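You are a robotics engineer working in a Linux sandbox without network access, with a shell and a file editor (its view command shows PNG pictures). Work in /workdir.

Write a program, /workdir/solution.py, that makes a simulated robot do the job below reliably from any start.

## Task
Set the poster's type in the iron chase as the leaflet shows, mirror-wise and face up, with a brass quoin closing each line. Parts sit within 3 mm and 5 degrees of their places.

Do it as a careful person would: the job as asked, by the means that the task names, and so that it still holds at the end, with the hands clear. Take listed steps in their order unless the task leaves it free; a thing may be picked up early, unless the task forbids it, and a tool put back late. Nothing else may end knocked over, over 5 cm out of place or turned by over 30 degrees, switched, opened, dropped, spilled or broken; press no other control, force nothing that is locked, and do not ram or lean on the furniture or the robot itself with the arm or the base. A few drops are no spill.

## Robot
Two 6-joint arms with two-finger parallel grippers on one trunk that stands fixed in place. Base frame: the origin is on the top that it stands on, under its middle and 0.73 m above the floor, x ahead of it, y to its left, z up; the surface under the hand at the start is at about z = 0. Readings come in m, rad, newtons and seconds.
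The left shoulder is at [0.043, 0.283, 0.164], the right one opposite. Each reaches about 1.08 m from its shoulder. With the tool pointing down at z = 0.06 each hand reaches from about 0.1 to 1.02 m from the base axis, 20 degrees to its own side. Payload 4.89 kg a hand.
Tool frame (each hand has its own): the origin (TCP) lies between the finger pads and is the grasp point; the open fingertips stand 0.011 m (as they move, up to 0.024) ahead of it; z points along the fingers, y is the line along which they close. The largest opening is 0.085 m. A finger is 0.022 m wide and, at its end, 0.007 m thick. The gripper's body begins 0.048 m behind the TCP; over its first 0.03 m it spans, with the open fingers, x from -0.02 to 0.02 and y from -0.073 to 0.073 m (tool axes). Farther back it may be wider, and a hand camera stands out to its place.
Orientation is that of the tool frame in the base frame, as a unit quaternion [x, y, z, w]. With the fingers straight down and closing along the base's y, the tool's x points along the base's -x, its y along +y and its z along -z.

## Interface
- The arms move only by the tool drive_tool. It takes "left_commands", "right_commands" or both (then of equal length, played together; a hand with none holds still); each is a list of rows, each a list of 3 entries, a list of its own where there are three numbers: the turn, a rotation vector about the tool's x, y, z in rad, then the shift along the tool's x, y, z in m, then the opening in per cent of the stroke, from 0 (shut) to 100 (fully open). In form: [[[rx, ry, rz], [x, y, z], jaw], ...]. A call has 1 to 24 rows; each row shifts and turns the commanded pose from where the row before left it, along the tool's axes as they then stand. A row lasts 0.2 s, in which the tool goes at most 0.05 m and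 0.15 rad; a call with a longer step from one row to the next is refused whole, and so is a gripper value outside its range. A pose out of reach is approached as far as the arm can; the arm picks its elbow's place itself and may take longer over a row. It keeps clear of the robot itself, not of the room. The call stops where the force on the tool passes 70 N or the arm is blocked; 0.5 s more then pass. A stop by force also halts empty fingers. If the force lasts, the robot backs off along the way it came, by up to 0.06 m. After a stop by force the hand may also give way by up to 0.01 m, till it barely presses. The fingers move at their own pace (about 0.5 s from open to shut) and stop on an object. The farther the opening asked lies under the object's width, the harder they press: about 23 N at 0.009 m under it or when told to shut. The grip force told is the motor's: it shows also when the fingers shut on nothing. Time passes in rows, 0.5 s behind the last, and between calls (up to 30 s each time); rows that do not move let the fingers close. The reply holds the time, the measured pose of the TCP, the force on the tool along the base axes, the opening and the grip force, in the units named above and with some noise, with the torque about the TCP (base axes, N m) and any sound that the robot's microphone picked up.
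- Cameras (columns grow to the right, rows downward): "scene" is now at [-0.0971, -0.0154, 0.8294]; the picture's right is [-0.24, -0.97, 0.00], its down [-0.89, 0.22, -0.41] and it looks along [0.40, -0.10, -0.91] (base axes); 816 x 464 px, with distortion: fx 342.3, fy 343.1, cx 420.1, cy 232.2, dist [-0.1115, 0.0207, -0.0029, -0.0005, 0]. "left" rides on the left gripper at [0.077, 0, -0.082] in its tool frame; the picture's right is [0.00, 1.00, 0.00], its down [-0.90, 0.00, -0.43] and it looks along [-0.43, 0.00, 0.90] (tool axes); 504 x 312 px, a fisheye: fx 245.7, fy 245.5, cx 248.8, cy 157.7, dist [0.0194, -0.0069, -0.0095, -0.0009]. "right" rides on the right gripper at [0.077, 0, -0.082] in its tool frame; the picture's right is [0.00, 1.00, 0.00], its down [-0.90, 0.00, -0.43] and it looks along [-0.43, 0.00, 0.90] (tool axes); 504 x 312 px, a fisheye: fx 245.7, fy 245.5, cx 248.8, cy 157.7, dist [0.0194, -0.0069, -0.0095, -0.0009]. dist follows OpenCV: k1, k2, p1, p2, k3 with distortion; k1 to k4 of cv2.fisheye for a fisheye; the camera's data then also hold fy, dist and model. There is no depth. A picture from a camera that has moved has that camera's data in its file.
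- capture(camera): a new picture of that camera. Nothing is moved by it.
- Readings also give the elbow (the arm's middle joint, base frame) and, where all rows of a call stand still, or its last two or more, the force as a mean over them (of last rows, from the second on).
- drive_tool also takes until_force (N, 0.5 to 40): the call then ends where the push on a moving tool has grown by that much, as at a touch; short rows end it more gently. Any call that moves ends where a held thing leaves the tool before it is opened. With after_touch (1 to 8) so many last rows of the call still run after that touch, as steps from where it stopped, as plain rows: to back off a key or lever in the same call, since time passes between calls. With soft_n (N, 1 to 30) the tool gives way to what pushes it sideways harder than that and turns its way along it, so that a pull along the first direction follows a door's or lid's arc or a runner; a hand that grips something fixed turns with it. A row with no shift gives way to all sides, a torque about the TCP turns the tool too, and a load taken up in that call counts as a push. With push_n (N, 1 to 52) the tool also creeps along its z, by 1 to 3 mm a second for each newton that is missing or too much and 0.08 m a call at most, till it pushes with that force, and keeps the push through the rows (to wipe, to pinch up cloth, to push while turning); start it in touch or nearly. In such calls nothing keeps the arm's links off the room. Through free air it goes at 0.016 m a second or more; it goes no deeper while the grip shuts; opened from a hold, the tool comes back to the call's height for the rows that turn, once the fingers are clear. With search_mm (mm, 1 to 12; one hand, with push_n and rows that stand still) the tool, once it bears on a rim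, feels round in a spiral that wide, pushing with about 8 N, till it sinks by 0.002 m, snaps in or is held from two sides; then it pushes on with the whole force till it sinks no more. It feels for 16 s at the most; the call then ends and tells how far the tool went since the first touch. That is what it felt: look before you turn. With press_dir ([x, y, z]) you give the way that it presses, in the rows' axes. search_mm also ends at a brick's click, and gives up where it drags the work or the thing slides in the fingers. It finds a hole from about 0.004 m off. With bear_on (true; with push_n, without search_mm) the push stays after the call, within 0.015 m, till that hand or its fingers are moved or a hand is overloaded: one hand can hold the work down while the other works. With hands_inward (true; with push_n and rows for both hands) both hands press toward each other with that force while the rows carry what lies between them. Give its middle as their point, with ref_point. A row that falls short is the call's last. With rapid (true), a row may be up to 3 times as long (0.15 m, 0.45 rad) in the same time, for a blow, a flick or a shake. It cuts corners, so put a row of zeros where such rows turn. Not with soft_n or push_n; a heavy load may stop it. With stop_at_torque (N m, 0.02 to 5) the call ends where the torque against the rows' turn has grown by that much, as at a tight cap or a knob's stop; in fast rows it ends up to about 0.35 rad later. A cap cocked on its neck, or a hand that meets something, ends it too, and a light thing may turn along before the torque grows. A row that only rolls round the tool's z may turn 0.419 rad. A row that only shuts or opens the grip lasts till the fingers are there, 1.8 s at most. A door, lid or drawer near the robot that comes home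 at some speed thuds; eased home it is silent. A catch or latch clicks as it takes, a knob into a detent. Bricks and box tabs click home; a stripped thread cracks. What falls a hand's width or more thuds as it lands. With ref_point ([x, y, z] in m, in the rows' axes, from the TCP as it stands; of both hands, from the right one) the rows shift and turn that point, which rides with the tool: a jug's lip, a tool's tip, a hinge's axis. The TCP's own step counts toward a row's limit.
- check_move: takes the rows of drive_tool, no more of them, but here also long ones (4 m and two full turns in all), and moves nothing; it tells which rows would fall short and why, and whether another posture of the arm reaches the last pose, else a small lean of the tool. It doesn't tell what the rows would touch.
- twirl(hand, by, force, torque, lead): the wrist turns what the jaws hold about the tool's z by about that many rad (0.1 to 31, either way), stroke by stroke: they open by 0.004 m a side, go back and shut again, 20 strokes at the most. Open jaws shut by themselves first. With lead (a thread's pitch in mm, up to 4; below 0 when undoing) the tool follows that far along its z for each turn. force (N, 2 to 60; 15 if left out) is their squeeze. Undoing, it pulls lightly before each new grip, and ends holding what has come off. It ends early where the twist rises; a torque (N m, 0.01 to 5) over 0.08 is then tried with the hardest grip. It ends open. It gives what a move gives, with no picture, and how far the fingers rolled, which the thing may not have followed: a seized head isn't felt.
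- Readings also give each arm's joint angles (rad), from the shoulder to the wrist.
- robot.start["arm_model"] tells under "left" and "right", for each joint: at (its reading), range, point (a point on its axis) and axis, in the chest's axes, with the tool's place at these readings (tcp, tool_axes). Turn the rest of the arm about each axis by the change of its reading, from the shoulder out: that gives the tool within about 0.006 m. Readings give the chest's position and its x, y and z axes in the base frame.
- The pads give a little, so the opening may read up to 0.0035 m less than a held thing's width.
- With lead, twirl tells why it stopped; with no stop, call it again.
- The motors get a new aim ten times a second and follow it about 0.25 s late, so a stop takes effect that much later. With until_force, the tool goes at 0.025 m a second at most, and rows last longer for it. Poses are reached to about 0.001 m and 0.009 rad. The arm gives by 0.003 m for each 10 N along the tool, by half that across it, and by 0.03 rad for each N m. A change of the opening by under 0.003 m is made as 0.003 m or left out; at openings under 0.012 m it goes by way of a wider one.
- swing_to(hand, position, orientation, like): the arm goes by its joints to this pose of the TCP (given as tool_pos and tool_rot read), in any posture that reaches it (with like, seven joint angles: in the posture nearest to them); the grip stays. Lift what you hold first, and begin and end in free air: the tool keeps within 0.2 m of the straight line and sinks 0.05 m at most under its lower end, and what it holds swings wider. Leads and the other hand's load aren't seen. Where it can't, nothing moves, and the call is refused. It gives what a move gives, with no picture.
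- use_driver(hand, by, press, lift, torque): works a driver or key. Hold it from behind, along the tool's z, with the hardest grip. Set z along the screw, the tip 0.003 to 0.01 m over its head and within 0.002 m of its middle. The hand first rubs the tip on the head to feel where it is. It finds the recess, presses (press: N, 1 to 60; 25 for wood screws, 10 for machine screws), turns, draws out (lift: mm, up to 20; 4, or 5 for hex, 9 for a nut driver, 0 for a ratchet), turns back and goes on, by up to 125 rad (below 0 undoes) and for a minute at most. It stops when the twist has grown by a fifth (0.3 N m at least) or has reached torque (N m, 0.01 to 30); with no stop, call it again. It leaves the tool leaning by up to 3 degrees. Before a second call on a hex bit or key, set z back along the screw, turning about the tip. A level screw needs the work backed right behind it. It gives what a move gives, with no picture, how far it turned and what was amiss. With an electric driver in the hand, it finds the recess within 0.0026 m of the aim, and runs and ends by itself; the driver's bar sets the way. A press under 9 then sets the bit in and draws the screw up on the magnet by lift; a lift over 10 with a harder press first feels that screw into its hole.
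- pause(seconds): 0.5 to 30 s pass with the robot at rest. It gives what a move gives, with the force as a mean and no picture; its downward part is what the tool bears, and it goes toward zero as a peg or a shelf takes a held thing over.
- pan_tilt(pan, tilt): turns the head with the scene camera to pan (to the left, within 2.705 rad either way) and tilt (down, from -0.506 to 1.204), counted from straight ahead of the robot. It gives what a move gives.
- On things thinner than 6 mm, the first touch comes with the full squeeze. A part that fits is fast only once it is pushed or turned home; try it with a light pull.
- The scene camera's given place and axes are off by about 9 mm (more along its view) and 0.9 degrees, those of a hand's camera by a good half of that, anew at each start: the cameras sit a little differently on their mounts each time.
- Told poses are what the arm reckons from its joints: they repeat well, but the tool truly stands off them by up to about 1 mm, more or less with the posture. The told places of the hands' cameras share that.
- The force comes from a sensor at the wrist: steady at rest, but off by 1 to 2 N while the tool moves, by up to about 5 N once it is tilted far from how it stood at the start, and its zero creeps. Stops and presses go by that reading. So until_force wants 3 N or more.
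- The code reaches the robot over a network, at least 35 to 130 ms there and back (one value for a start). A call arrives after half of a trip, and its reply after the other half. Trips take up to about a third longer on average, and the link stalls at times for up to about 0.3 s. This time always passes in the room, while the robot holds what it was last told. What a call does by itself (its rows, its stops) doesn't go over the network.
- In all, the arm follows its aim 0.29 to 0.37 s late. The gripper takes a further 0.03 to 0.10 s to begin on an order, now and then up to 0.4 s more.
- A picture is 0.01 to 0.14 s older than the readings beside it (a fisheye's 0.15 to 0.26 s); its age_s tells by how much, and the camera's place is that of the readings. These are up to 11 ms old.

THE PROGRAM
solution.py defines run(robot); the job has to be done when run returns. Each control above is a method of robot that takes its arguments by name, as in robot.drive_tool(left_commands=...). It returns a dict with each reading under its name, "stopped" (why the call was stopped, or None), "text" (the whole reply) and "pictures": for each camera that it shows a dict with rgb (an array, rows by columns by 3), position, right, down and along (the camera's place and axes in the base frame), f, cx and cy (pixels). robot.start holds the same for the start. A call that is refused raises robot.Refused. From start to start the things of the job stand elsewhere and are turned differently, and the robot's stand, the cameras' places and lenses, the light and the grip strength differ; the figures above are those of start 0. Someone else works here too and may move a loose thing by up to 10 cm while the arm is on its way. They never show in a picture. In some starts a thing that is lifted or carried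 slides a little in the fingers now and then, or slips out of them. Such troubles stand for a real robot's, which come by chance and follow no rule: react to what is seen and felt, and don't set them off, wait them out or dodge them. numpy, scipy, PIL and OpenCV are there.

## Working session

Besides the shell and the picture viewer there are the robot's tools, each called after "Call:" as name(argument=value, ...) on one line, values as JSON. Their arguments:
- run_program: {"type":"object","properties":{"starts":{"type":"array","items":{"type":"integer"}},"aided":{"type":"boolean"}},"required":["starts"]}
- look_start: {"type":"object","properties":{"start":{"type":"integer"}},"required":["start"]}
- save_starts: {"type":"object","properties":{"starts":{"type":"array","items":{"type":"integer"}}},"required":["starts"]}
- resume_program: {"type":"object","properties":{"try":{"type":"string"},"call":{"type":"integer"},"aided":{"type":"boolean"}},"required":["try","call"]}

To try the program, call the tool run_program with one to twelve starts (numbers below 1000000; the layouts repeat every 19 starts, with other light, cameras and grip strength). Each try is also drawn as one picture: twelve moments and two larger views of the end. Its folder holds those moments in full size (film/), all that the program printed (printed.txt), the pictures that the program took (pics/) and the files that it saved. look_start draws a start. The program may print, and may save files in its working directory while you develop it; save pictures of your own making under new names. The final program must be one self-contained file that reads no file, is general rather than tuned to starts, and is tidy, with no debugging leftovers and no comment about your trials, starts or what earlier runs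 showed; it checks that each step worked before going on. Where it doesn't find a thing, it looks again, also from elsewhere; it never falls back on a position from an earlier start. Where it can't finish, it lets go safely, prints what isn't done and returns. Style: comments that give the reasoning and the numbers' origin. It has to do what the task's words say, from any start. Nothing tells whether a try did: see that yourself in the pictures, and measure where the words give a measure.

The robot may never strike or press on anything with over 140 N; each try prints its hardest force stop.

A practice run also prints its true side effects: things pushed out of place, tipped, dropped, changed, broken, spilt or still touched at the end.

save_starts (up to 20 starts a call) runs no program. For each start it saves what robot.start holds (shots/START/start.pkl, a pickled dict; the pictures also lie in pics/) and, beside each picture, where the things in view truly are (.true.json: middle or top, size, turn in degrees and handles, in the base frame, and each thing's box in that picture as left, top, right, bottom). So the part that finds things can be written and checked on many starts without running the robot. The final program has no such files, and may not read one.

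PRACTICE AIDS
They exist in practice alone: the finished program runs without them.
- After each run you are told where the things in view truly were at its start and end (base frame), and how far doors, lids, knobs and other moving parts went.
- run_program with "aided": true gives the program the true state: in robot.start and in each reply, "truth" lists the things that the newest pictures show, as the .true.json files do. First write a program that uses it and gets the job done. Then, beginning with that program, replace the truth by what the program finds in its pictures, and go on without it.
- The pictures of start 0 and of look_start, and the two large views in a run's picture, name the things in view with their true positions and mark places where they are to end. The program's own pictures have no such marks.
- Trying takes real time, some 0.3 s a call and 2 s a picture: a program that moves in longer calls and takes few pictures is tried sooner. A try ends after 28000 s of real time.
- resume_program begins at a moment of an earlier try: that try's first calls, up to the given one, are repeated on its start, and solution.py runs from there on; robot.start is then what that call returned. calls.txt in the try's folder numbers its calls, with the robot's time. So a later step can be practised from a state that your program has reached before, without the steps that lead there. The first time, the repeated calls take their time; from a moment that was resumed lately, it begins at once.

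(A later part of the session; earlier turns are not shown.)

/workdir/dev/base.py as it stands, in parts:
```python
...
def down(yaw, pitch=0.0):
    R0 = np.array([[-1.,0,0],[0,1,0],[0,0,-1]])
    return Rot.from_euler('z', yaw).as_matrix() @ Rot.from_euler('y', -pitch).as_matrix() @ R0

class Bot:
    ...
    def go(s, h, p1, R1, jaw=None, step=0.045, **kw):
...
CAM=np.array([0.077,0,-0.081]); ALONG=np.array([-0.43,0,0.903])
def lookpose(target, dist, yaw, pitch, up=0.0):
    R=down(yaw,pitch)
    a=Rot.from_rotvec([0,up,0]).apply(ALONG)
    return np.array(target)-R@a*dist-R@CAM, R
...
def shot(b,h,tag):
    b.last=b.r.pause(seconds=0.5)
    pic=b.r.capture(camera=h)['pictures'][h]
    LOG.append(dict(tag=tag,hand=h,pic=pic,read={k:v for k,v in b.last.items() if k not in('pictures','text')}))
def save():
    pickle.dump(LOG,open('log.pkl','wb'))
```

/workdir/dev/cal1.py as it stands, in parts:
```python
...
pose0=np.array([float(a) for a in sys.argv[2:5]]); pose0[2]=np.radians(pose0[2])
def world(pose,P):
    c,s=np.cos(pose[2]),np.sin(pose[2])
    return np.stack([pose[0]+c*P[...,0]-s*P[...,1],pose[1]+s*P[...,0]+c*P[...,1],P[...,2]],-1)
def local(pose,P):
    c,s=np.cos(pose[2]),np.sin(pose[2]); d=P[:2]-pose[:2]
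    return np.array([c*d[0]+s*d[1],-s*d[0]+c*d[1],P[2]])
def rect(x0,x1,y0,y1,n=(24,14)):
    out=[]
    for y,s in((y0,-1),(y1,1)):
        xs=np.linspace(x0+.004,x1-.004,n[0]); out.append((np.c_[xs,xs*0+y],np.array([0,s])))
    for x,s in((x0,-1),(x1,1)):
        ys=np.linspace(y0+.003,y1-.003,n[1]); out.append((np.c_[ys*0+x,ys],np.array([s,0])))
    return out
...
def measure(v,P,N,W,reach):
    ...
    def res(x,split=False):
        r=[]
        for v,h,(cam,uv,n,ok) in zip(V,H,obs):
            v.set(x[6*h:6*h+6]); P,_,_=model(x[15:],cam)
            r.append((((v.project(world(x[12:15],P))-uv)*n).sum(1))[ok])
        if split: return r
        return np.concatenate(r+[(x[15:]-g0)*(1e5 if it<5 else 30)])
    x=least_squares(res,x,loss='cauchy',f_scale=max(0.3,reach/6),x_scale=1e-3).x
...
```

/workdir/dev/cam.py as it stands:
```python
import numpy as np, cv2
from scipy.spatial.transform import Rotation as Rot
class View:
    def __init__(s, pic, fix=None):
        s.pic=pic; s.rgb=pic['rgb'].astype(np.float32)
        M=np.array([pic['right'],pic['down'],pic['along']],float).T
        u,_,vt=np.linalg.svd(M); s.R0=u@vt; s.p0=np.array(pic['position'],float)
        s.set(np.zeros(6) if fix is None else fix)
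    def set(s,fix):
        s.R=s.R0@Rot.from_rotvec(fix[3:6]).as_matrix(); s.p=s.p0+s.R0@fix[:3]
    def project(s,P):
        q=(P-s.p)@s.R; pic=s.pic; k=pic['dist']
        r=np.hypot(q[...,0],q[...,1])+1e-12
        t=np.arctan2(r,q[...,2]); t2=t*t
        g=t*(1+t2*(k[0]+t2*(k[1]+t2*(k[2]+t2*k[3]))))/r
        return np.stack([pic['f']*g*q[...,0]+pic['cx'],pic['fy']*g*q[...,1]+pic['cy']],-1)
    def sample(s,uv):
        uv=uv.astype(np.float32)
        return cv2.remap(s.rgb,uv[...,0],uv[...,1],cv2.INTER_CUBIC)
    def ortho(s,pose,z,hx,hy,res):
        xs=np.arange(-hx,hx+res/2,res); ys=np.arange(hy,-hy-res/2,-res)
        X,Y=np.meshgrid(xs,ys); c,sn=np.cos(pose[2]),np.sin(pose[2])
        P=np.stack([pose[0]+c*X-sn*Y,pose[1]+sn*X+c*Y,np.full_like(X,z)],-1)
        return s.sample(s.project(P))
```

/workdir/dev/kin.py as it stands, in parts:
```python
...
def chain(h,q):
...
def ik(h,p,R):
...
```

```bash
cd /workdir; cat > dev/coll.py <<'EOF'
import sys; sys.path.insert(0,'dev')
from kin import *
import pickle,re,collections
out,qr=pickle.load(open('runs/007_start5/chk.pkl','rb')); qr=np.delete(qr,2)
D=[]
cnt=collections.Counter()
for k,poses,t in out:
    m=re.search(r'\(row (\d+): ([^;]*); short by ([\d.]+) m and ([\d.]+)',t)
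    cnt[m.group(2) if m else t]+=1
    D.append((k,poses,(int(m.group(1)),m.group(2),float(m.group(3)),float(m.group(4))) if m else None))
print(cnt)
print([t for _,_,t in out if 'short' in t][:3])
print(collections.Counter((k,d[0]) for k,_,d in D if d))
def seg(a,b,r,n=None):
    n=n or max(2,int(np.linalg.norm(b-a)/0.015)+1)
    return np.c_[np.linspace(a,b,n),np.full(n,r)]
def parts(h,q):
    c,p,R=chain(h,q); s=c['s']; d=c['d']; tz=R[:,2]; B=c['B']
    T=lambda x,y,z:p+R@np.array([x,y,z])
    return dict(base=seg(B+[0,0,0.02],B+[0,0,0.183],0.06), sh=seg(c['S']-0.1*s,c['S']+0.02*s,0.06), up=seg(c['S'],c['E2'],0.05),
      elb=seg(c['E']+0.02*s,c['E']+0.14*s,0.055), fore=seg(c['E'],c['W1'],0.038), w1=seg(c['W1']-0.02*s,c['W1']+0.12*s,0.04),
      w2=seg(c['W2']-0.01*d,c['W3']+0.01*d,0.04), w3=seg(c['W3']-0.02*tz,T(0,0,-0.09),0.04),
      cam=seg(T(0.04,0,-0.11),T(0.082,0,-0.085),0.016), 
      f1=seg(T(0,0.055,-0.05),T(0,0.05,0.0),0.016), f2=seg(T(0,-0.055,-0.05),T(0,-0.05,0.0),0.016))
def dist(A,B): return (np.linalg.norm(A[:,None,:3]-B[None,:,:3],axis=2)-A[:,None,3]-B[None,:,3]).min()
other=parts('right',qr)
res=collections.defaultdict(list)
if __name__=='__main__':
  for k,poses,d in D:
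    if k==0: continue
    if d and (d[0]<10 or 'body' not in d[1] and 'other' not in d[1]): continue
    p,R=poses[d[0]-1 if d else -1]
    q=ik('left',p,R)
    if q is None: continue
    P=parts('left',q); best=(9,)
    for a in('fore','w1','w2','w3','cam','f1','f2'):
        for nm,O in [(n,P[n]) for n in('base','sh','up') if a!='fore']+[('o'+n,v) for n,v in other.items()]:
            best=min(best,(dist(P[a],O),a,nm))
    res[(best[1][0] if best[1] in('f1','f2') else best[1],best[2],bool(d))].append(round(best[0]*1e3))
  for k in sorted(res): 
    v=sorted(res[k]); print(k,len(v),v if k[2] else v[:12])
EOF
python3 dev/coll.py
```

```text
Counter({"the arm would meet the robot's body": 400, 'every row is in reach': 299, 'the arm would meet the other arm': 201})
["left hand would fall short: row 15, 16, 17, 18, 19, 20, 21, 22, 23, 24 (row 15: the arm would meet the robot's body; short by 0.003 m and 0.0 rad; no clear posture reaches the last pose from here; it does with the tool turned by [-0.244, -0.087, -0.035] rad about the base axes)", 'left hand would fall short: row 8, 9, 10, 11, 12, 13, 14, 15, 16, 17, 18, 19, 20, 21, 22, 23, 24 (row 8: the arm would meet the other arm; short by 0.005 m and 0.0 rad; no clear posture reaches the last pose from here)', "left hand would fall short: row 13, 14, 15, 16, 17, 18, 19, 20, 21, 22, 23, 24 (row 13: the arm would meet the robot's body; short by 0.005 m and 0.0 rad; no clear posture reaches the last pose from here; it does with the tool turned by [0.454, 0.279, 0.0] rad about the base axes)"]
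Counter({(2, 8): 61, (0, 8): 34, (2, 7): 24, (1, 8): 23, (1, 23): 22, (0, 7): 21, (1, 19): 20, (1, 16): 20, (0, 6): 18, (0, 22): 15, (0, 24): 15, (1, 18): 14, (2, 21): 14, (1, 22): 14, (2, 10): 14, (0, 20): 14, (1, 17): 14, (1, 24): 13, (1, 20): 13, (0, 23): 13, (0, 19): 12, (2, 23): 11, (1, 13): 10, (1, 21): 10, (0, 21): 10, (2, 9): 10, (2, 20): 9, (1, 12): 9, (2, 16): 9, (2, 22): 9, (2, 12): 9, (2, 14): 8, (2, 19): 8, (1, 14): 8, (1, 15): 7, (0, 18): 7, (2, 17): 7, (2, 18): 6, (2, 15): 6, (0, 17): 5, (0, 15): 4, (2, 24): 4, (2, 11): 4, (2, 13): 4, (1, 9): 3, (0, 14): 3, (1, 6): 3, (0, 16): 3, (1, 10): 2, (1, 5): 1, (1, 11): 1, (0, 12): 1, (0, 11): 1, (0, 10): 1})
('cam', 'osh', False) 15 [8, 10, 13, 18, 18, 19, 19, 23, 26, 32, 33, 37]
('cam', 'osh', True) 32 [-10, -7, -6, -3, -3, 0, 1, 2, 6, 6, 7, 7, 8, 8, 9, 9, 9, 10, 10, 11, 11, 12, 13, 13, 15, 16, 16, 16, 16, 20, 22, 33]
('cam', 'sh', False) 31 [5, 17, 17, 17, 21, 21, 26, 29, 31, 32, 37, 40]
('cam', 'sh', True) 41 [2, 4, 6, 6, 7, 7, 8, 9, 10, 10, 11, 11, 11, 11, 12, 12, 13, 14, 14, 14, 14, 15, 15, 15, 15, 16, 16, 16, 17, 17, 17, 18, 19, 19, 19, 20, 22, 25, 27, 31, 33]
('f', 'base', False) 2 [30, 88]
('f', 'osh', False) 27 [7, 10, 12, 12, 14, 16, 20, 22, 23, 24, 27, 28]
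('f', 'osh', True) 38 [-1, 1, 2, 3, 3, 4, 5, 6, 8, 9, 9, 9, 9, 10, 10, 11, 11, 11, 12, 12, 12, 13, 13, 14, 14, 14, 15, 19, 19, 22, 23, 23, 25, 25, 29, 31, 34, 67]
('f', 'sh', False) 28 [31, 33, 40, 40, 41, 41, 42, 42, 45, 50, 53, 57]
('f', 'sh', True) 66 [9, 10, 11, 12, 12, 14, 16, 20, 21, 21, 22, 22, 23, 23, 23, 24, 24, 25, 25, 26, 26, 27, 27, 27, 27, 28, 28, 28, 28, 28, 28, 29, 29, 29, 29, 29, 30, 30, 30, 30, 31, 31, 31, 31, 31, 31, 31, 32, 32, 32, 33, 33, 34, 34, 34, 34, 34, 35, 35, 35, 35, 36, 36, 36, 37, 39]
('w1', 'base', False) 21 [36, 39, 42, 43, 43, 45, 46, 46, 47, 48, 49, 53]
('w1', 'base', True) 66 [32, 32, 32, 32, 32, 32, 33, 33, 33, 33, 34, 34, 34, 34, 34, 34, 34, 34, 34, 34, 34, 35, 35, 35, 35, 35, 35, 35, 35, 35, 35, 35, 35, 35, 35, 35, 35, 35, 36, 36, 36, 36, 36, 36, 36, 36, 36, 36, 36, 37, 37, 37, 37, 37, 37, 37, 37, 37, 37, 38, 38, 38, 39, 39, 39, 39]
('w2', 'oup', False) 13 [8, 8, 16, 21, 35, 35, 40, 43, 50, 63, 63, 65]
('w2', 'oup', True) 21 [-11, -9, -8, -5, -4, -1, 0, 1, 5, 5, 6, 6, 7, 8, 9, 9, 19, 20, 21, 21, 144]
('w2', 'up', False) 10 [53, 57, 65, 71, 81, 83, 86, 87, 112, 121]
('w2', 'up', True) 3 [35, 39, 43]
('w3', 'osh', False) 28 [15, 16, 17, 20, 21, 22, 24, 26, 28, 28, 28, 29]
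('w3', 'osh', True) 29 [1, 2, 8, 9, 9, 10, 10, 10, 11, 11, 13, 14, 14, 15, 15, 16, 16, 16, 17, 17, 18, 18, 18, 19, 20, 22, 23, 24, 25]
('w3', 'oup', True) 2 [-1, 2]
('w3', 'sh', False) 1 [46]
('w3', 'sh', True) 1 [38]
```

```bash
cd /workdir; cat > dev/tri.py <<'EOF'
import sys; sys.path.insert(0,'dev')
from cam import *
import pickle
L=pickle.load(open('runs/005_start5/log.pkl','rb'))
def plane(v,o,a,b,na,nb,res=0.001):
    A,B=np.meshgrid(np.arange(*na,res),np.arange(*nb,res)[::-1])
    im=np.clip(v.sample(v.project(np.array(o)+A[...,None]*np.array(a)+B[...,None]*np.array(b))),0,255).astype(np.uint8).copy()
    for x in np.arange(-1,1.01,0.05):
        c=int(round((x-na[0])/res)); cv2.line(im,(c,0),(c,2000),(255,0,0),1); cv2.putText(im,'%.2f'%x,(c+2,10),0,0.3,(255,255,0))
        r=int(round((nb[1]-x)/res)); cv2.line(im,(0,r),(2000,r),(255,0,0),1); cv2.putText(im,'%.2f'%x,(2,r-2),0,0.3,(255,255,0))
    return im[:,:,::-1]
a=plane(View(L[3]['pic']),[0,0,0],[1,0,0],[0,0,1],(-0.2,0.15),(-0.05,0.45))
b=plane(View(L[1]['pic']),[0,0,0],[0,1,0],[0,0,1],(-0.15,0.15),(-0.05,0.45))
c=plane(View(L[2]['pic']),[0,0.20,0],[1,0,0],[0,0,1],(0.4,0.85),(-0.05,0.45))
d=plane(View(L[2]['pic']),[0,0,0],[1,0,0],[0,1,0],(0.4,0.85),(-0.05,0.45))
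cv2.imwrite('v/a.png',np.hstack([a,b,c,d]))
EOF
python3 dev/tri.py
```

```text
(no output)
```

View /workdir/v/a.png

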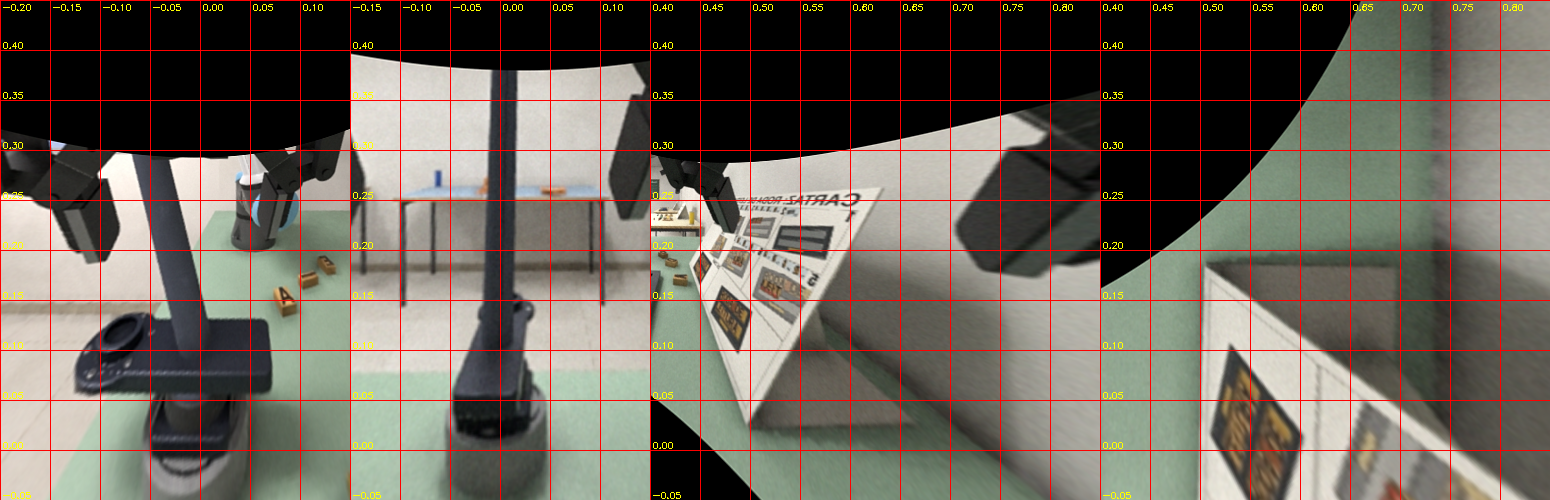

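```bash
cd /workdir; cat > dev/coll2.py <<'EOF'
import sys; sys.path.insert(0,'dev')
import io,contextlib
with contextlib.redirect_stdout(io.StringIO()):
    from coll import *
from scipy.optimize import least_squares
S=[]
for k,poses,d in D:
    if d and d[0]<10: continue
    if d:
        p,R=poses[d[0]-1]; p0=poses[d[0]-2][0]; p=p+(p0-p)/np.linalg.norm(p0-p)*min(d[2],0.005)*0.8
    else: p,R=poses[-1]
    q=ik('left',p,R)
    if q is not None: S.append((k,bool(d),chain('left',q)))
def stack(f): return np.array([f(*s[2]) for s in S])
C={n:stack(lambda c,p,R:c[n]) for n in S[0][2][0]}; p=stack(lambda c,p,R:p); R=stack(lambda c,p,R:R)
hit=np.array([s[1] for s in S]); K=np.array([s[0] for s in S])
co=chain('right',qr)[0]
def psd(P,a,b):
    a=np.broadcast_to(a,(len(P),3))[:,None];b=np.broadcast_to(b,(len(P),3))[:,None]
    t=np.clip(((P-a)*(b-a)).sum(-1)/((b-a)**2).sum(-1),0,1)
    return np.linalg.norm(P-a-t[...,None]*(b-a),axis=-1)
names='fy fz fr ky kz kr cx cz cr bx bz br gr gz wr w1a shr shs upr osh oss oup px pz pr ppr basr'.split()
x0=np.array([.05,0,.016,.058,-.05,.016,.082,-.085,.016,-.03,-.09,.025,.04,-.09,.04,-.02,.08,.02,.07,.07,.02,.06,.05,.095,.035,.03,.07])
def clear(x,full=False):
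    g=dict(zip(names,x)); T=lambda *v:p+R@np.array(v)
    sp=[(T(0,s*g['fy'],g['fz']),g['fr'],'f') for s in(1,-1)]+[(T(0,s*g['ky'],g['kz']),g['kr'],'k') for s in(1,-1)]+[(T(g['cx'],0,g['cz']),g['cr'],'cam'),(T(g['bx'],0,g['bz']),g['br'],'box')]
    sp+=[(T(0,0,z),g['gr'],'g') for z in np.linspace(g['gz'],-0.16,4)]+[(T(0,0,z),g['wr'],'w3') for z in np.linspace(-0.18,-0.262,4)]
    sp+=[(C['W2']+t*C['d'],g['wr'],'w2') for t in (0,.03,.06,.09)]+[(C['W1']+t*C['s'],g['wr'],'w1') for t in np.linspace(g['w1a'],.12,6)]
    P=np.stack([s[0] for s in sp],1); r=np.array([s[1] for s in sp])
    obs=[(C['S']-.1*C['s'],C['S']+g['shs']*C['s'],g['shr'],'sh'),(C['S'],C['E2'],g['upr'],'up'),(C['B']+[0,0,.02],C['B']+[0,0,.183],g['basr'],'base'),
         (co['S']-.1*co['s'],co['S']+g['oss']*co['s'],g['osh'],'osh'),(co['S'],co['E2'],g['oup'],'oup'),
         (np.array([-.1,0,g['pz']]),np.array([g['px'],0,g['pz']]),g['pr'],'brk'),(np.array([-.01,0,.1]),np.array([-.1,0,.7]),g['ppr'],'pole'),(np.array([0,0,0.]),np.array([0,0,.02]),.05,'foot')]
    d=np.stack([psd(P,a,b)-r-rr for a,b,rr,_ in obs],1)
    if full:
        i=d.reshape(len(d),-1).argmin(1); return d.min((1,2)),[(obs[j//len(sp)][3],sp[j%len(sp)][2]) for j in i]
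    return d.min((1,2))
def f(x):
    c=clear(x); return np.r_[np.where(hit,c,np.minimum(c,0)),(x-x0)*0.25]
x=least_squares(f,x0,loss='soft_l1',f_scale=0.003).x
print({n:round(float(v),3) for n,v in zip(names,x)})
c,w=clear(x,True)
r=collections.defaultdict(list)
for a,b,h in zip(c,w,hit):
    if h: r[b].append(a*1e3)
for k in sorted(r): print(k,len(r[k]),np.round(np.percentile(r[k],[0,10,50,90,100])))
print(np.round(np.sort(c[~hit])[:20]*1e3))
EOF
python3 dev/coll2.py
```

```text
{'fy': 0.046, 'fz': 0.004, 'fr': 0.015, 'ky': 0.053, 'kz': -0.054, 'kr': 0.031, 'cx': 0.084, 'cz': -0.099, 'cr': 0.02, 'bx': -0.026, 'bz': -0.087, 'br': 0.04, 'gr': 0.053, 'gz': -0.089, 'wr': 0.045, 'w1a': -0.013, 'shr': 0.077, 'shs': 0.013, 'upr': 0.07, 'osh': 0.088, 'oss': -0.012, 'oup': 0.046, 'px': 0.018, 'pz': 0.085, 'pr': 0.005, 'ppr': 0.011, 'basr': 0.094}
('base', 'cam') 1 [-5. -5. -5. -5. -5.]
('base', 'k') 1 [-8. -8. -8. -8. -8.]
('base', 'w1') 87 [-3. -2.  0.  3.  9.]
('brk', 'box') 5 [-2. -1.  0.  1.  1.]
('foot', 'f') 50 [-5. -2.  0.  2.  4.]
('foot', 'k') 7 [-2. -2.  0.  2.  3.]
('osh', 'box') 19 [-5. -3.  0. 12. 15.]
('osh', 'cam') 34 [-6. -4.  1. 10. 24.]
('osh', 'g') 16 [-5. -4.  1.  6.  9.]
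('osh', 'k') 44 [-10.  -4.  -1.   7.  10.]
('oup', 'w3') 6 [-4. -3. -1.  6. 10.]
('pole', 'box') 3 [-6. -5. -5. -3. -2.]
('pole', 'cam') 17 [-6. -4.  1.  7.  8.]
('pole', 'g') 3 [-10.  -7.   2.   2.   2.]
('pole', 'k') 6 [-3. -1.  4.  5.  5.]
('pole', 'w2') 12 [-9. -7. -2.  9. 22.]
('pole', 'w3') 4 [-7. -6. -4.  5.  9.]
('sh', 'box') 5 [-3. -1.  2.  4.  5.]
('sh', 'cam') 34 [-10.  -6.  -1.   4.   8.]
('sh', 'k') 49 [-16. -13.   1.   7.   9.]
[-14.  -8.  -8.  -6.  -4.  -4.  -3.  -2.  -2.  -2.  -2.  -2.  -2.  -1.
  -1.  -1.  -1.   0.   1.   1.]
```

```bash
cd /workdir; cat dev/base.py > solution.py; cat >> solution.py <<'EOF'
def camat(pos,target):
    a=np.array(target,float)-pos; a/=np.linalg.norm(a)
    yaw=np.arctan2(a[1],a[0]); pitch=np.arccos(-a[2])-0.444
    R=down(yaw,pitch); return np.array(pos)-R@CAM,R
def run(robot):
    b=Bot(robot)
    things=robot.start['truth']
    ch=[t for t in things if 'chase' in t['name']][0]
    c=np.array(ch['centre']); c[2]=0.018
    park={'left':[0.45,0.5,0.3],'right':[0.45,-0.5,0.3]}
    for h in ('left','right'): b.go(h,park[h],down(0))
    for h in ('right','left'):
        sg=1 if h=='right' else -1
        for yaw,pitch,d,up in [(0,-0.44,0.26,0.1),(0,0,0.2,0.2),(1.57*sg,-0.44,0.26,0.1),(1.57*sg,0,0.22,0.1),(0,0,0.26,0.),(-1.57*sg,0,0.22,0.1),(0,0,0.25,0.1)]:
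            p,R=lookpose(c,d,yaw,pitch,up)
            b.go(h,p,R); shot(b,h,'chase')
        for t in things:
            if 'chase' in t['name']: continue
            x,y,_=t['centre']
            if (y>0.0)!=(h=='left') or x<0.12 or np.hypot(x-0.06,abs(y)-0.42)<0.24: continue
            for pitch,d,dy in ((-0.44,0.135,0),(0.15,0.145,0),(0.15,0.145,1.4)):
                p,R=lookpose([x,y,0.023],d,(0.0 if x>0.25 else sg*0.6)+dy*sg,pitch,0.0)
                b.go(h,[p[0],p[1],0.09],R); b.go(h,p,R); shot(b,h,t)
        b.go(h,[0.3,-0.1*sg,0.25],down(sg*1.5))
        for pos in ([0.03,-0.16*sg,0.2],[0.03,-0.2*sg,0.14],[0.12,-0.06*sg,0.25]):
            p,R=camat(np.array(pos),[0.02,0,0.09]); b.go(h,p,R); shot(b,h,'post')
        b.go(h,[0.3,-0.1*sg,0.25],down(sg*1.5))
        b.go(h,park[h],down(0))
    b.go('left',[0.36,0.15,0.2],down(0),jaw=50)
    p,R=camat(np.array([0.36,-0.12,0.32]),[0.36,0.15,0.30]); b.go('right',p,R); shot(b,'right','grip')
    b.go('left',[0.36,0.15,0.2],down(1.57)); shot(b,'right','grip')
    b.go('left',[0.36,0.15,0.2],down(1.57),jaw=70); shot(b,'right','grip')
    save()
EOF
```

```text
(no output)
```

Call:
run_program(starts=[9], aided=true)

```text
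start 9: the program ran to its end; ended at 292 s after 234 calls; force stops 0; side effects: none; picture: runs/008_start9/film.png
truly, at the start (base frame, m): iron chase middle [0.362, 0.002, 0.009], turned -92.0 degrees; letter r type block middle [0.423, -0.274, 0.012], turned -22.0 degrees; letter o type block middle [0.215, -0.31, 0.012], turned 111.0 degrees; letter d type block middle [0.238, 0.021, 0.012], turned 70.0 degrees; letter a type block middle [0.202, -0.095, 0.012], turned 11.0 degrees; blank space block middle [0.275, 0.374, 0.01], turned -98.0 degrees; letter d type block middle [0.335, -0.317, 0.012], turned -114.0 degrees; letter e type block middle [0.497, -0.088, 0.012], turned 14.0 degrees; brass quoin middle [0.393, 0.291, 0.01], turned 84.0 degrees; letter l type block middle [0.505, 0.382, 0.012], turned -26.0 degrees; letter e type block middle [0.151, -0.033, 0.012], turned -116.0 degrees; letter i type block middle [0.394, 0.237, 0.012], turned -31.0 degrees; letter t type block middle [0.259, -0.207, 0.012], turned -131.0 degrees; letter u type block middle [0.231, 0.181, 0.012], turned -127.0 degrees; letter r type block middle [0.32, 0.198, 0.012], turned -59.0 degrees; letter a type block middle [0.486, 0.192, 0.012], turned -106.0 degrees
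truly, at the end (base frame, m): iron chase middle [0.362, 0.002, 0.009], turned -92.0 degrees; letter r type block middle [0.423, -0.274, 0.012], turned -22.0 degrees; letter o type block middle [0.215, -0.31, 0.012], turned 111.0 degrees; letter d type block middle [0.238, 0.021, 0.012], turned 70.0 degrees; letter a type block middle [0.202, -0.095, 0.012], turned 11.0 degrees; blank space block middle [0.275, 0.374, 0.01], turned -98.0 degrees; letter d type block middle [0.335, -0.317, 0.012], turned -114.0 degrees; letter e type block middle [0.497, -0.088, 0.012], turned 14.0 degrees; brass quoin middle [0.393, 0.291, 0.01], turned 84.0 degrees; letter l type block middle [0.505, 0.382, 0.012], turned -26.0 degrees; letter e type block middle [0.151, -0.033, 0.012], turned -116.0 degrees; letter i type block middle [0.394, 0.237, 0.012], turned -31.0 degrees; letter t type block middle [0.259, -0.207, 0.012], turned -131.0 degrees; letter u type block middle [0.231, 0.181, 0.012], turned -127.0 degrees; letter r type block middle [0.32, 0.198, 0.012], turned -59.0 degrees; letter a type block middle [0.486, 0.192, 0.012], turned -106.0 degrees
0.002 ] None t 219.9 []
go left [0.2595 0.1615 0.0519] err [-0.5 -0.2 -0. ] [-0.0023  0.0055  0.0062] None t 220.8 []
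go left [0.2368 0.177  0.09  ] err [-0.2  0.7  0.2] [ 0.0003 -0.0073 -0.0026] None t 223.8 []
go left [0.2368 0.177  0.0746] err [ 0.1 -0.8  0.3] [0.0034 0.0046 0.006 ] None t 224.8 []
go left [0.2281 0.1746 0.09  ] err [ 0.3  0.6 -0.4] [-0.0038 -0.0005 -0.0066] None t 229.0 []
go left [0.2281 0.1746 0.0746] err [-0.8 -0.4 -0.3] [-0.0023 -0.0014  0.0051] None t 230.0 []
go left [0.3546 0.198  0.09  ] err [0.4 0.4 0.2] [ 0.0039 -0.0005 -0.0009] None t 235.1 []
go left [0.3546 0.198  0.0519] err [-0.2 -0.5  0.2] [ 0.0039  0.0015 -0.0009] None t 236.1 []
go left [0.327 0.198 0.09 ] err [-0.2  0.3  0.5] [-0.006   0.0018 -0.0004] None t 239.1 []
go left [0.327  0.198  0.0746] err [-0.1  0.2 -0.6] [ 0.0041  0.0038 -0.0017] None t 240.0 []
go left [0.3212 0.1911 0.09  ] err [ 1.  -0.6 -0.1] [-0.0018 -0.0029  0.0012] None t 244.0 []
go left [0.3212 0.1911 0.0746] err [-0.4 -0.2 -0.1] [-0.002 -0.     0.001] None t 245.0 []
go left [0.5206 0.192  0.09  ] err [ 0.   0.  -0.4] [-0.002   0.0034  0.0004] None t 249.3 []
go left [0.5206 0.192  0.0519] err [0.  0.2 0.1] [-0.0024  0.0058 -0.0015] None t 250.3 []
go left [0.493 0.192 0.09 ] err [-0.8 -0.5  0.4] [ 0.004  -0.0042  0.0003] None t 253.3 []
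go left [0.493  0.192  0.0746] err [ 0.2  0.7 -0.6] [ 0.004  -0.0022  0.0003] None t 254.3 []
go left [0.4872 0.1851 0.09  ] err [ 0.8 -0.3  0. ] [-0.001   0.0041 -0.0021] None t 258.5 []
go left [0.4872 0.1851 0.0746] err [-0.7 -0.4 -0.2] [-0.0018 -0.0031 -0.0016] None t 259.5 []
go left [0.3  0.1  0.25] err [0.2 0.1 0.5] [-0.0028 -0.0001  0.007 ] None t 262.7 []
go left [0.0233 0.053  0.1685] err [-0.1  1.6 -0.6] [ 0.0042  0.0005 -0.0008] None t 264.8 []
go left [0.0244 0.0887 0.148 ] err [ -0.6 -22.5  13.2] [ 0.232  -0.0126 -0.0145] None t 267.2 []
go left [0.0423 0.0134 0.1846] err [0.4 0.1 0.5] [-0.0046  0.      0.0011] None t 270.8 []
go left [0.3  0.1  0.25] err [0.4 0.1 0.1] [-0.003   0.0056  0.0027] None t 274.4 []
go left [0.45 0.5  0.3 ] err [ 0.3 -0.3  3.3] [ 0.002  0.    -0.004] None t 277.4 []
go left [0.36 0.15 0.2 ] err [ 1.  -0.7 -2.1] [ 0.006 -0.002  0.002] None t 280.2 []
go right [ 0.36   -0.0115  0.3468] err [ 0.3 -0.2  1.4] [-0.004   0.0024  0.0014] None t 283.8 []
go left [0.36 0.15 0.2 ] err [ 0.2 -0.3  0.6] [ 0.0014 -0.0014 -0.002 ] None t 288.1 []
go left [0.36 0.15 0.2 ] err [ 0.2 -0.3  0.6] [ 0.0014 -0.0014 -0.002 ] None t 290.4 []
```

```bash
cd /workdir; python3 dev/cal1.py runs/008_start9/log.pkl 0.362 0.002 -92 | sed -n 8,24p; cat > dev/tri2.py <<'EOF'
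import sys; sys.path.insert(0,'dev')
from cam import *
import pickle
L=pickle.load(open('runs/008_start9/log.pkl','rb')); x=pickle.load(open('runs/008_start9/log.pkl.cal','rb'))
def V(e): return View(e['pic'],x[:6] if e['hand']=='left' else x[6:12])
def plane(v,o,a,b,na,nb,res=0.0006,st=0.02):
    A,B=np.meshgrid(np.arange(*na,res),np.arange(*nb,res)[::-1])
    im=(255*(np.clip(v.sample(v.project(np.array(o)+A[...,None]*np.array(a)+B[...,None]*np.array(b))),0,255)/255)**0.6).astype(np.uint8).copy()
    for x in np.arange(-1,1.01,st):
        c=int(round((x-na[0])/res)); im[::4,c:c+1]=(255,0,0) if c>=0 else im[::4,c:c+1]; cv2.putText(im,'%d'%round(x*1e3),(c+2,10),0,0.3,(255,255,0))
        r=int(round((nb[1]-x)/res)); im[r:r+1,::4]=(255,0,0) if r>=0 else im[r:r+1,::4]; cv2.putText(im,'%d'%round(x*1e3),(2,r-2),0,0.3,(255,255,0))
    return im[:,:,::-1]
if __name__=='__main__':
    P=[e for e in L if e['tag']=='post']; G=[e for e in L if e['tag']=='grip']
    r1=[plane(V(P[k]),[0,y,0],[1,0,0],[0,0,1],(-0.14,0.13),(-0.01,0.29)) for k,y in((1,-0.022),(3,0.022))]
    r1+=[plane(V(P[k]),[0,0,0.095],[1,0,0],[0,1,0],(-0.14,0.13),(-0.15,0.15)) for k in(2,5)]
    r2=[]
    for e,ax in zip(G,(0,1,1)):
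        p=np.array(e['read']['left_tool_pos']); R=Rot.from_quat(e['read']['left_tool_rot']).as_matrix()
        r2.append(plane(V(e),p,R[:,ax],-R[:,2],(-0.14,0.13),(-0.04,0.26)))
    r2.append(r2[0]*0)
    cv2.imwrite('v/a.png',np.vstack([np.hstack([i[:499,:449] for i in r]) for r in(r1,r2)]))
EOF
python3 dev/tri2.py
```

```text
7 0.166
[-2.46  3.5   5.34 -3.36  1.77 -0.79] [-0.83  1.61  2.08 -0.15 -4.34 -9.69] [362.24   2.82] -92.06146051351558 [122.1   75.32  34.93 -71.77 -58.52  18.32]
[0.15, 0.12, 0.15, 0.12, 0.2, 0.2, 0.13, 0.14, 0.12, 0.38, 0.17, 0.27, 0.3, 0.11]
1 [0.04 0.17 1.02 0.18] 0.092 80 0.48
1 [-0.05  0.15  0.72 -0.  ] 0.09 98 0.653
1 [0.25 0.08 0.25 0.48] 0.121 88 -0.632
1 [ 0.23 -0.26 -0.4   0.37] 0.071 79 -0.878
1 [ 0.14 -0.18  0.19 -0.16] 0.172 92 0.728
1 [ 0.34  0.51 -0.63  0.43] 0.112 82 2.257
1 [ 0.1  -0.09 -0.05  0.02] 0.098 98 0.7
0 [0.23 0.   0.45 0.1 ] 0.106 76 0.473
0 [-0.04 -0.14 -0.5  -0.32] 0.081 98 0.651
0 [ 0.   -0.9   0.02  0.43] 0.125 95 -0.635
0 [-0.07  0.17 -0.68  0.18] 0.107 81 -0.885
0 [-0.09  0.32 -0.47 -0.34] 0.18 93 0.728
0 [-0.24  0.02 -0.51  0.33] 0.075 76 2.25
0 [-0.06 -0.16 -0.5  -0.16] 0.072 98 0.689
```

View /workdir/v/a.png

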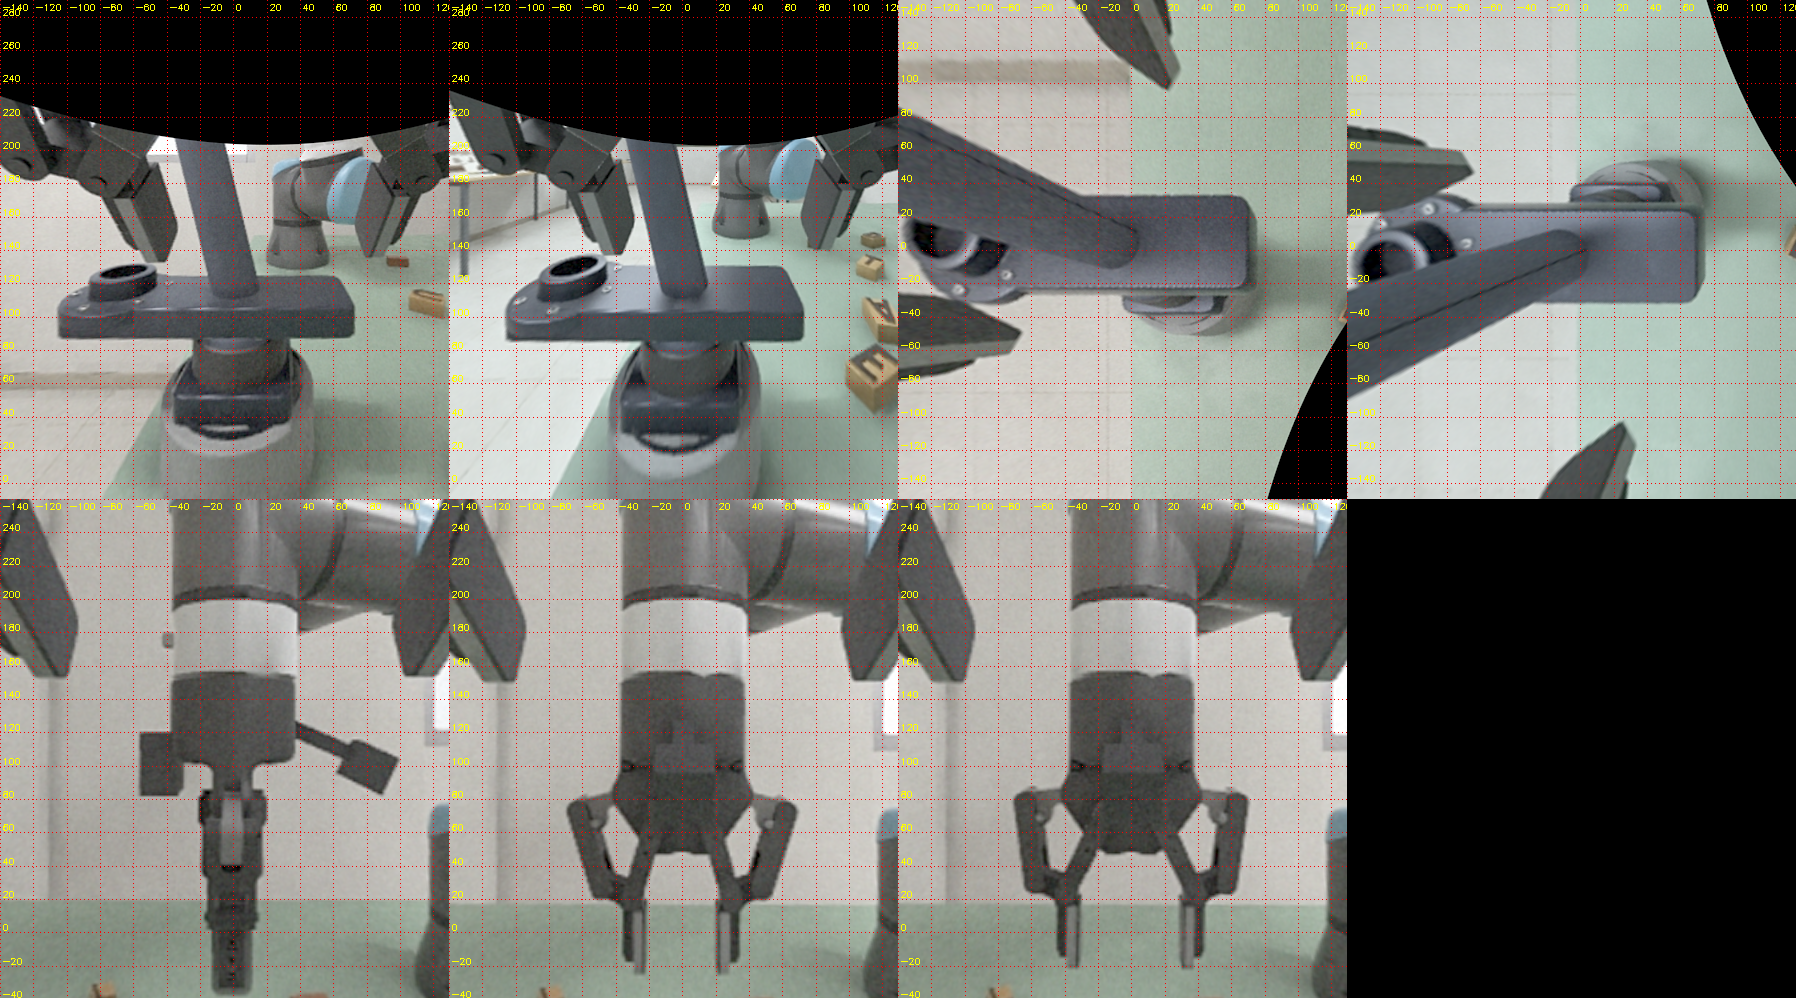

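```bash
cd /workdir; sed -i 's/(1e5 if it<5 else 30)/1e5/; s/^g0=.*/g0=np.array([.1228,.0758,.0352,-.0722,-.0588,.0183])/' dev/cal1.py; python3 dev/cal1.py runs/008_start9/log.pkl 0.362 0.002 -92 | sed -n 9,9p;  cat > dev/gl1.py <<'EOF'
import sys; sys.path.insert(0,'dev')
from cam import *
import pickle
from scipy.optimize import least_squares
from scipy.ndimage import gaussian_filter1d
src=open('dev/cal1.py').read(); exec(src[src.index('def world'):src.index('g0=')])
L=pickle.load(open('runs/008_start9/log.pkl','rb')); X=pickle.load(open('runs/008_start9/log.pkl.cal','rb'))
def V(e): return View(e['pic'],X[:6] if e['hand']=='left' else X[6:12])
B=[e for e in L if isinstance(e['tag'],dict)]
def box(g,cam):
    P=[];N=[]
    for pts,n in rect(-g[0]/2,g[0]/2,-g[1]/2,g[1]/2,(8,12)):
        z=0.0 if (cam[:2]-pts[0])@n>0 else g[2]
        P.append(np.c_[pts,np.full(len(pts),z)]);N.append(np.tile([*n,0],(len(pts),1)))
    return np.vstack(P),np.vstack(N)
ims=[];out={}
for k in range(0,len(B),3):
    t=B[k]['tag']; vs=[V(e) for e in B[k:k+3]]
    pose=np.array([*t['centre'][:2],np.radians(t['yaw'])]); x=np.r_[pose,pose,pose,t['size'][0],.042,.020]; x0=x.copy()
    for reach in(5,3,2,1.5):
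        obs=[]
        for j,v in enumerate(vs):
            p=x[3*j:3*j+3]; cam=local(p,v.p); P,N=box(x[9:],cam)
            obs.append((cam,)+measure(v,world(p,P),world([0,0,p[2]],N*1.),np.tile([-3,3,0],(len(P),1)),reach))
        def res(x): return np.concatenate([(((v.project(world(x[3*j:3*j+3],box(x[9:],o[0])[0]))-o[1])*o[2]).sum(1))[o[3]] for j,(v,o) in enumerate(zip(vs,obs))]+[(x[11:]-.02)*1e4])
        s=least_squares(res,x,loss='cauchy',f_scale=.4,x_scale=1e-3); x=s.x
    print(t['name'],t['size'],np.round(x[9:]*1e3,2),np.round((x-x0)[:9]*np.tile([1e3,1e3,57.3],3),1),round(np.median(abs(s.fun)),2))
    o=[v.ortho(x[3*j:3*j+3],0.023,0.018,0.024,0.0001) for j,v in enumerate(vs)]
    out.setdefault(t['name'].split()[1],[]).append((o,vs,x))
pickle.dump(out,open('v/gl.pkl','wb'))
for n in 'rodaelitu':
    im=np.clip(out[n][0][0][0],0,255).astype(np.uint8).copy()
    for a in range(-20,21,5):
        im[240-a*10,::5]=(0,255,255)
        if abs(a)<18: im[::5,180+a*10]=(0,255,255)
    ims.append(im)
ims.append(np.clip(out['r'][0][0][1],0,255).astype(np.uint8))
cv2.imwrite('v/a.png',np.vstack([np.hstack(ims[:5]),np.hstack(ims[5:])])[:,:,::-1])
EOF
python3 dev/gl1.py
```

```text
[-2.51  4.1   4.12 -1.58  1.71  0.08] [-0.9   2.08  0.78  1.01 -4.14 -9.27] [362.23   2.81] -92.09557136532334 [122.8  75.8  35.2 -72.2 -58.8  18.3]
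letter r type block [0.027, 0.042, 0.023] [27.04 42.   19.99] [ 0.1 -0.1  0.1  0.7 -0.   0.4  0.2  0.2 -0.1] 0.15
letter a type block [0.029, 0.042, 0.023] [29.02 42.1  19.99] [-0.3  1.1  0.2  0.   1.   0.4 -0.6  1.3  0.2] 0.15
letter d type block [0.026, 0.042, 0.023] [26.63 42.19 19.99] [0.2 0.6 0.1 0.4 0.3 0.4 0.1 0.8 0.4] 0.16
letter e type block [0.024, 0.042, 0.023] [24.18 42.19 19.99] [0.8 0.8 0.2 1.4 0.5 0.3 0.8 1.2 0.2] 0.14
letter e type block [0.024, 0.042, 0.023] [24.18 42.47 19.48] [ 0.6  0.6 -0.3  0.9  0.7 -0.4  0.   1.1 -0.2] 0.13
letter t type block [0.028, 0.042, 0.023] [28.37 42.52 19.19] [-0.2  0.8  0.4  0.3  0.7  0.  -0.2  1.7  0.3] 0.11
letter d type block [0.026, 0.042, 0.023] [26.56 42.12 19.99] [ 0.4  0.2 -0.   0.4 -0.2  0.  -0.8 -0.6 -0.1] 0.1
brass quoin [0.02, 0.042, 0.02] [19.89 41.53 20.  ] [ 1.   0.2 -0.2  0.1  0.3 -0.4  0.4 -0.2 -0.6] 0.13
letter l type block [0.025, 0.042, 0.023] [25.06 42.06 19.99] [ 0.8  0.3  0.3  0.4  0.2  0.2  0.  -0.7  0.3] 0.14
letter i type block [0.018, 0.042, 0.023] [18.   42.27 19.99] [-0.1  0.7  0.5 -0.2  0.8  0.4 -0.6 -0.2  0.1] 0.12
letter u type block [0.03, 0.042, 0.023] [30.19 42.01 19.99] [ 0.6  0.  -0.2  0.3  0.  -0.3 -0.5 -0.5 -0.1] 0.11
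letter r type block [0.027, 0.042, 0.023] [27.09 42.1  19.99] [ 0.3  0.9  0.2  0.6  0.8  0.4 -0.2 -0.3  0.3] 0.14
letter a type block [0.029, 0.042, 0.023] [28.98 42.07 19.99] [ 0.2  0.  -0.2 -0.1  0.2 -0.2 -0.5 -0.7 -0.3] 0.12Traceback (most recent call last):
  File "/workdir/dev/gl1.py", line 32, in <module>
    im=np.clip(out[n][0][0][0],0,255).astype(np.uint8).copy()
               ~~~^^^
KeyError: 'o'
```

View /workdir/v/a.png

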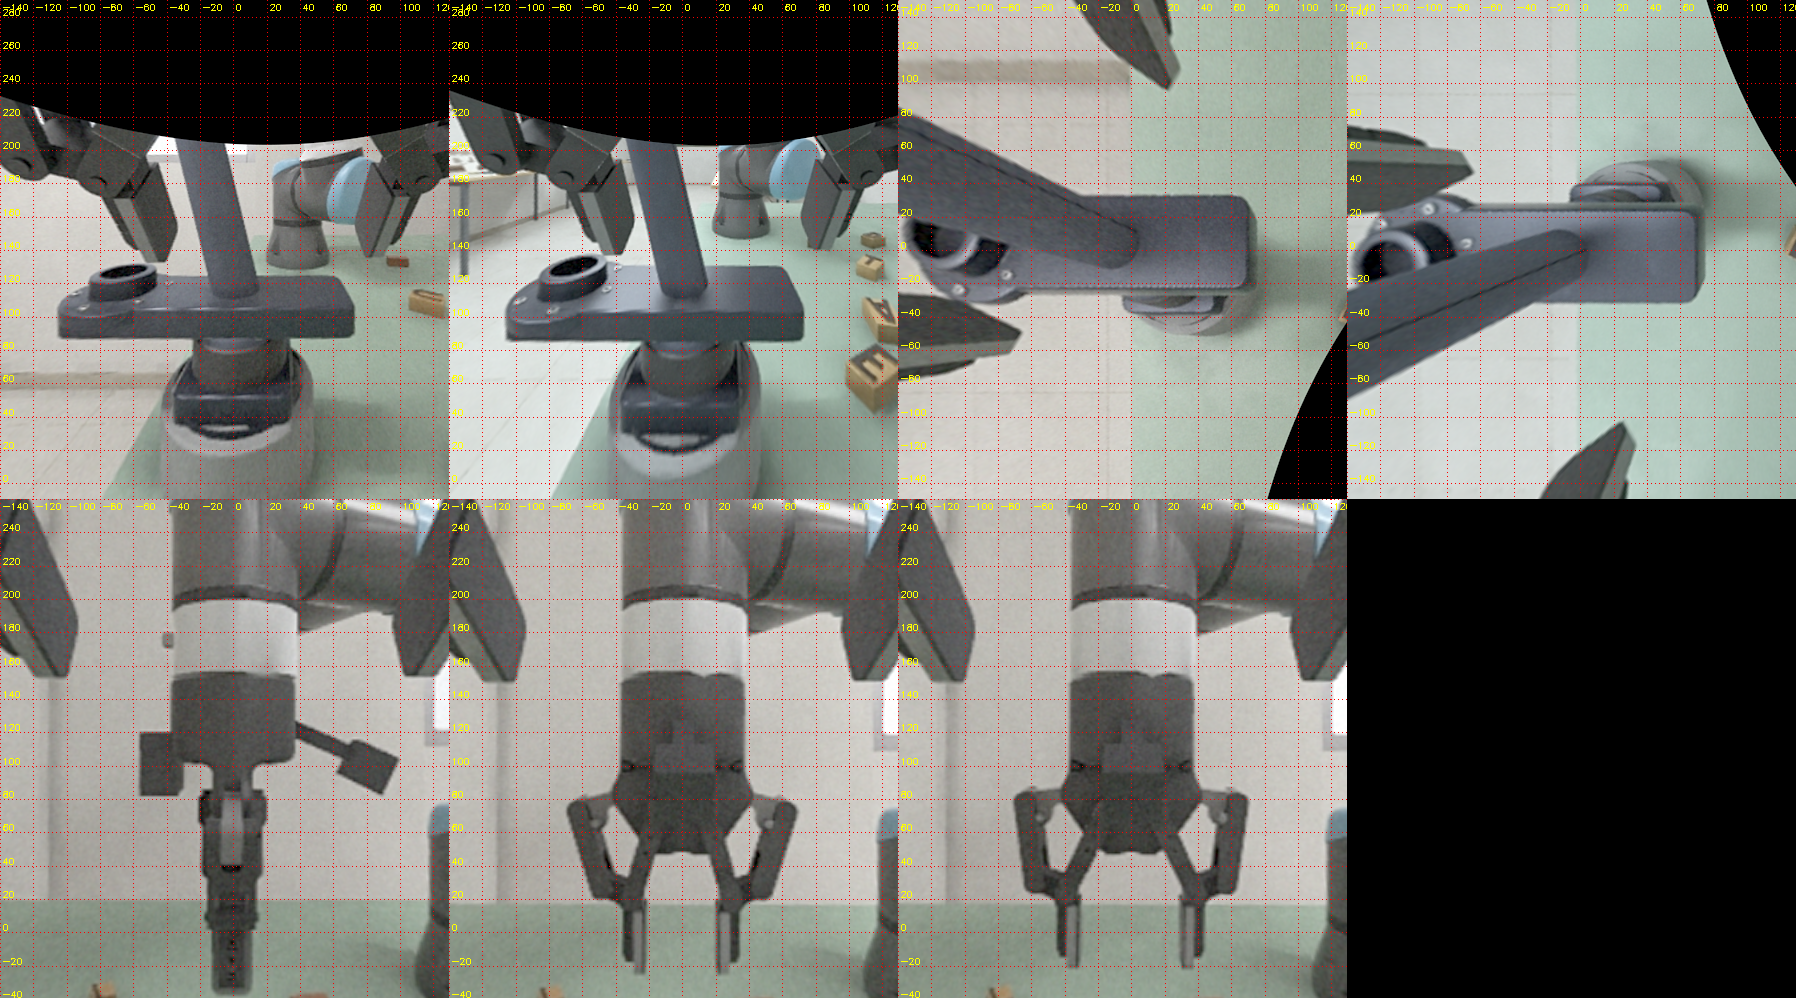

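```bash
cd /workdir; python3 dev/cal1.py runs/004_start1/log.pkl 0.309 0.083 -92 | sed -n 9,9p; python3 - <<'EOF'
s=open('dev/gl1.py').read()
s=s.replace("def V(e): return View(e['pic'],X[:6] if e['hand']=='left' else X[6:12])","""for e in L: e['X']=X
L2=pickle.load(open('runs/004_start1/log.pkl','rb')); X2=pickle.load(open('runs/004_start1/log.pkl.cal','rb'))
for k in (13,14,14,36,37,37): L2[k]['X']=X2; L.append(L2[k])
def V(e): X=e['X']; return View(e['pic'],X[:6] if e['hand']=='left' else X[6:12])""")
open('dev/gl1.py','w').write(s)
EOF
python3 dev/gl1.py | tail -2
```

```text
[-1.21  8.27 -2.59  5.31  2.15  4.14] [-0.91  4.74 -2.19 -6.37  0.03 -3.87] [308.91  82.92] -91.74766400415112 [122.8  75.8  35.2 -72.2 -58.8  18.3]
letter o type block [0.028, 0.042, 0.023] [28.04 42.11 19.99] [-0.7  0.7 -0.2 -0.4  0.8 -0.1 -0.4  0.8 -0.1] 0.08
blank space block [0.02, 0.042, 0.019] [19.55 41.75 19.99] [-0.2 -0.8  0.2 -0.2 -0.4  0.5 -0.2 -0.4  0.5] 0.12
```

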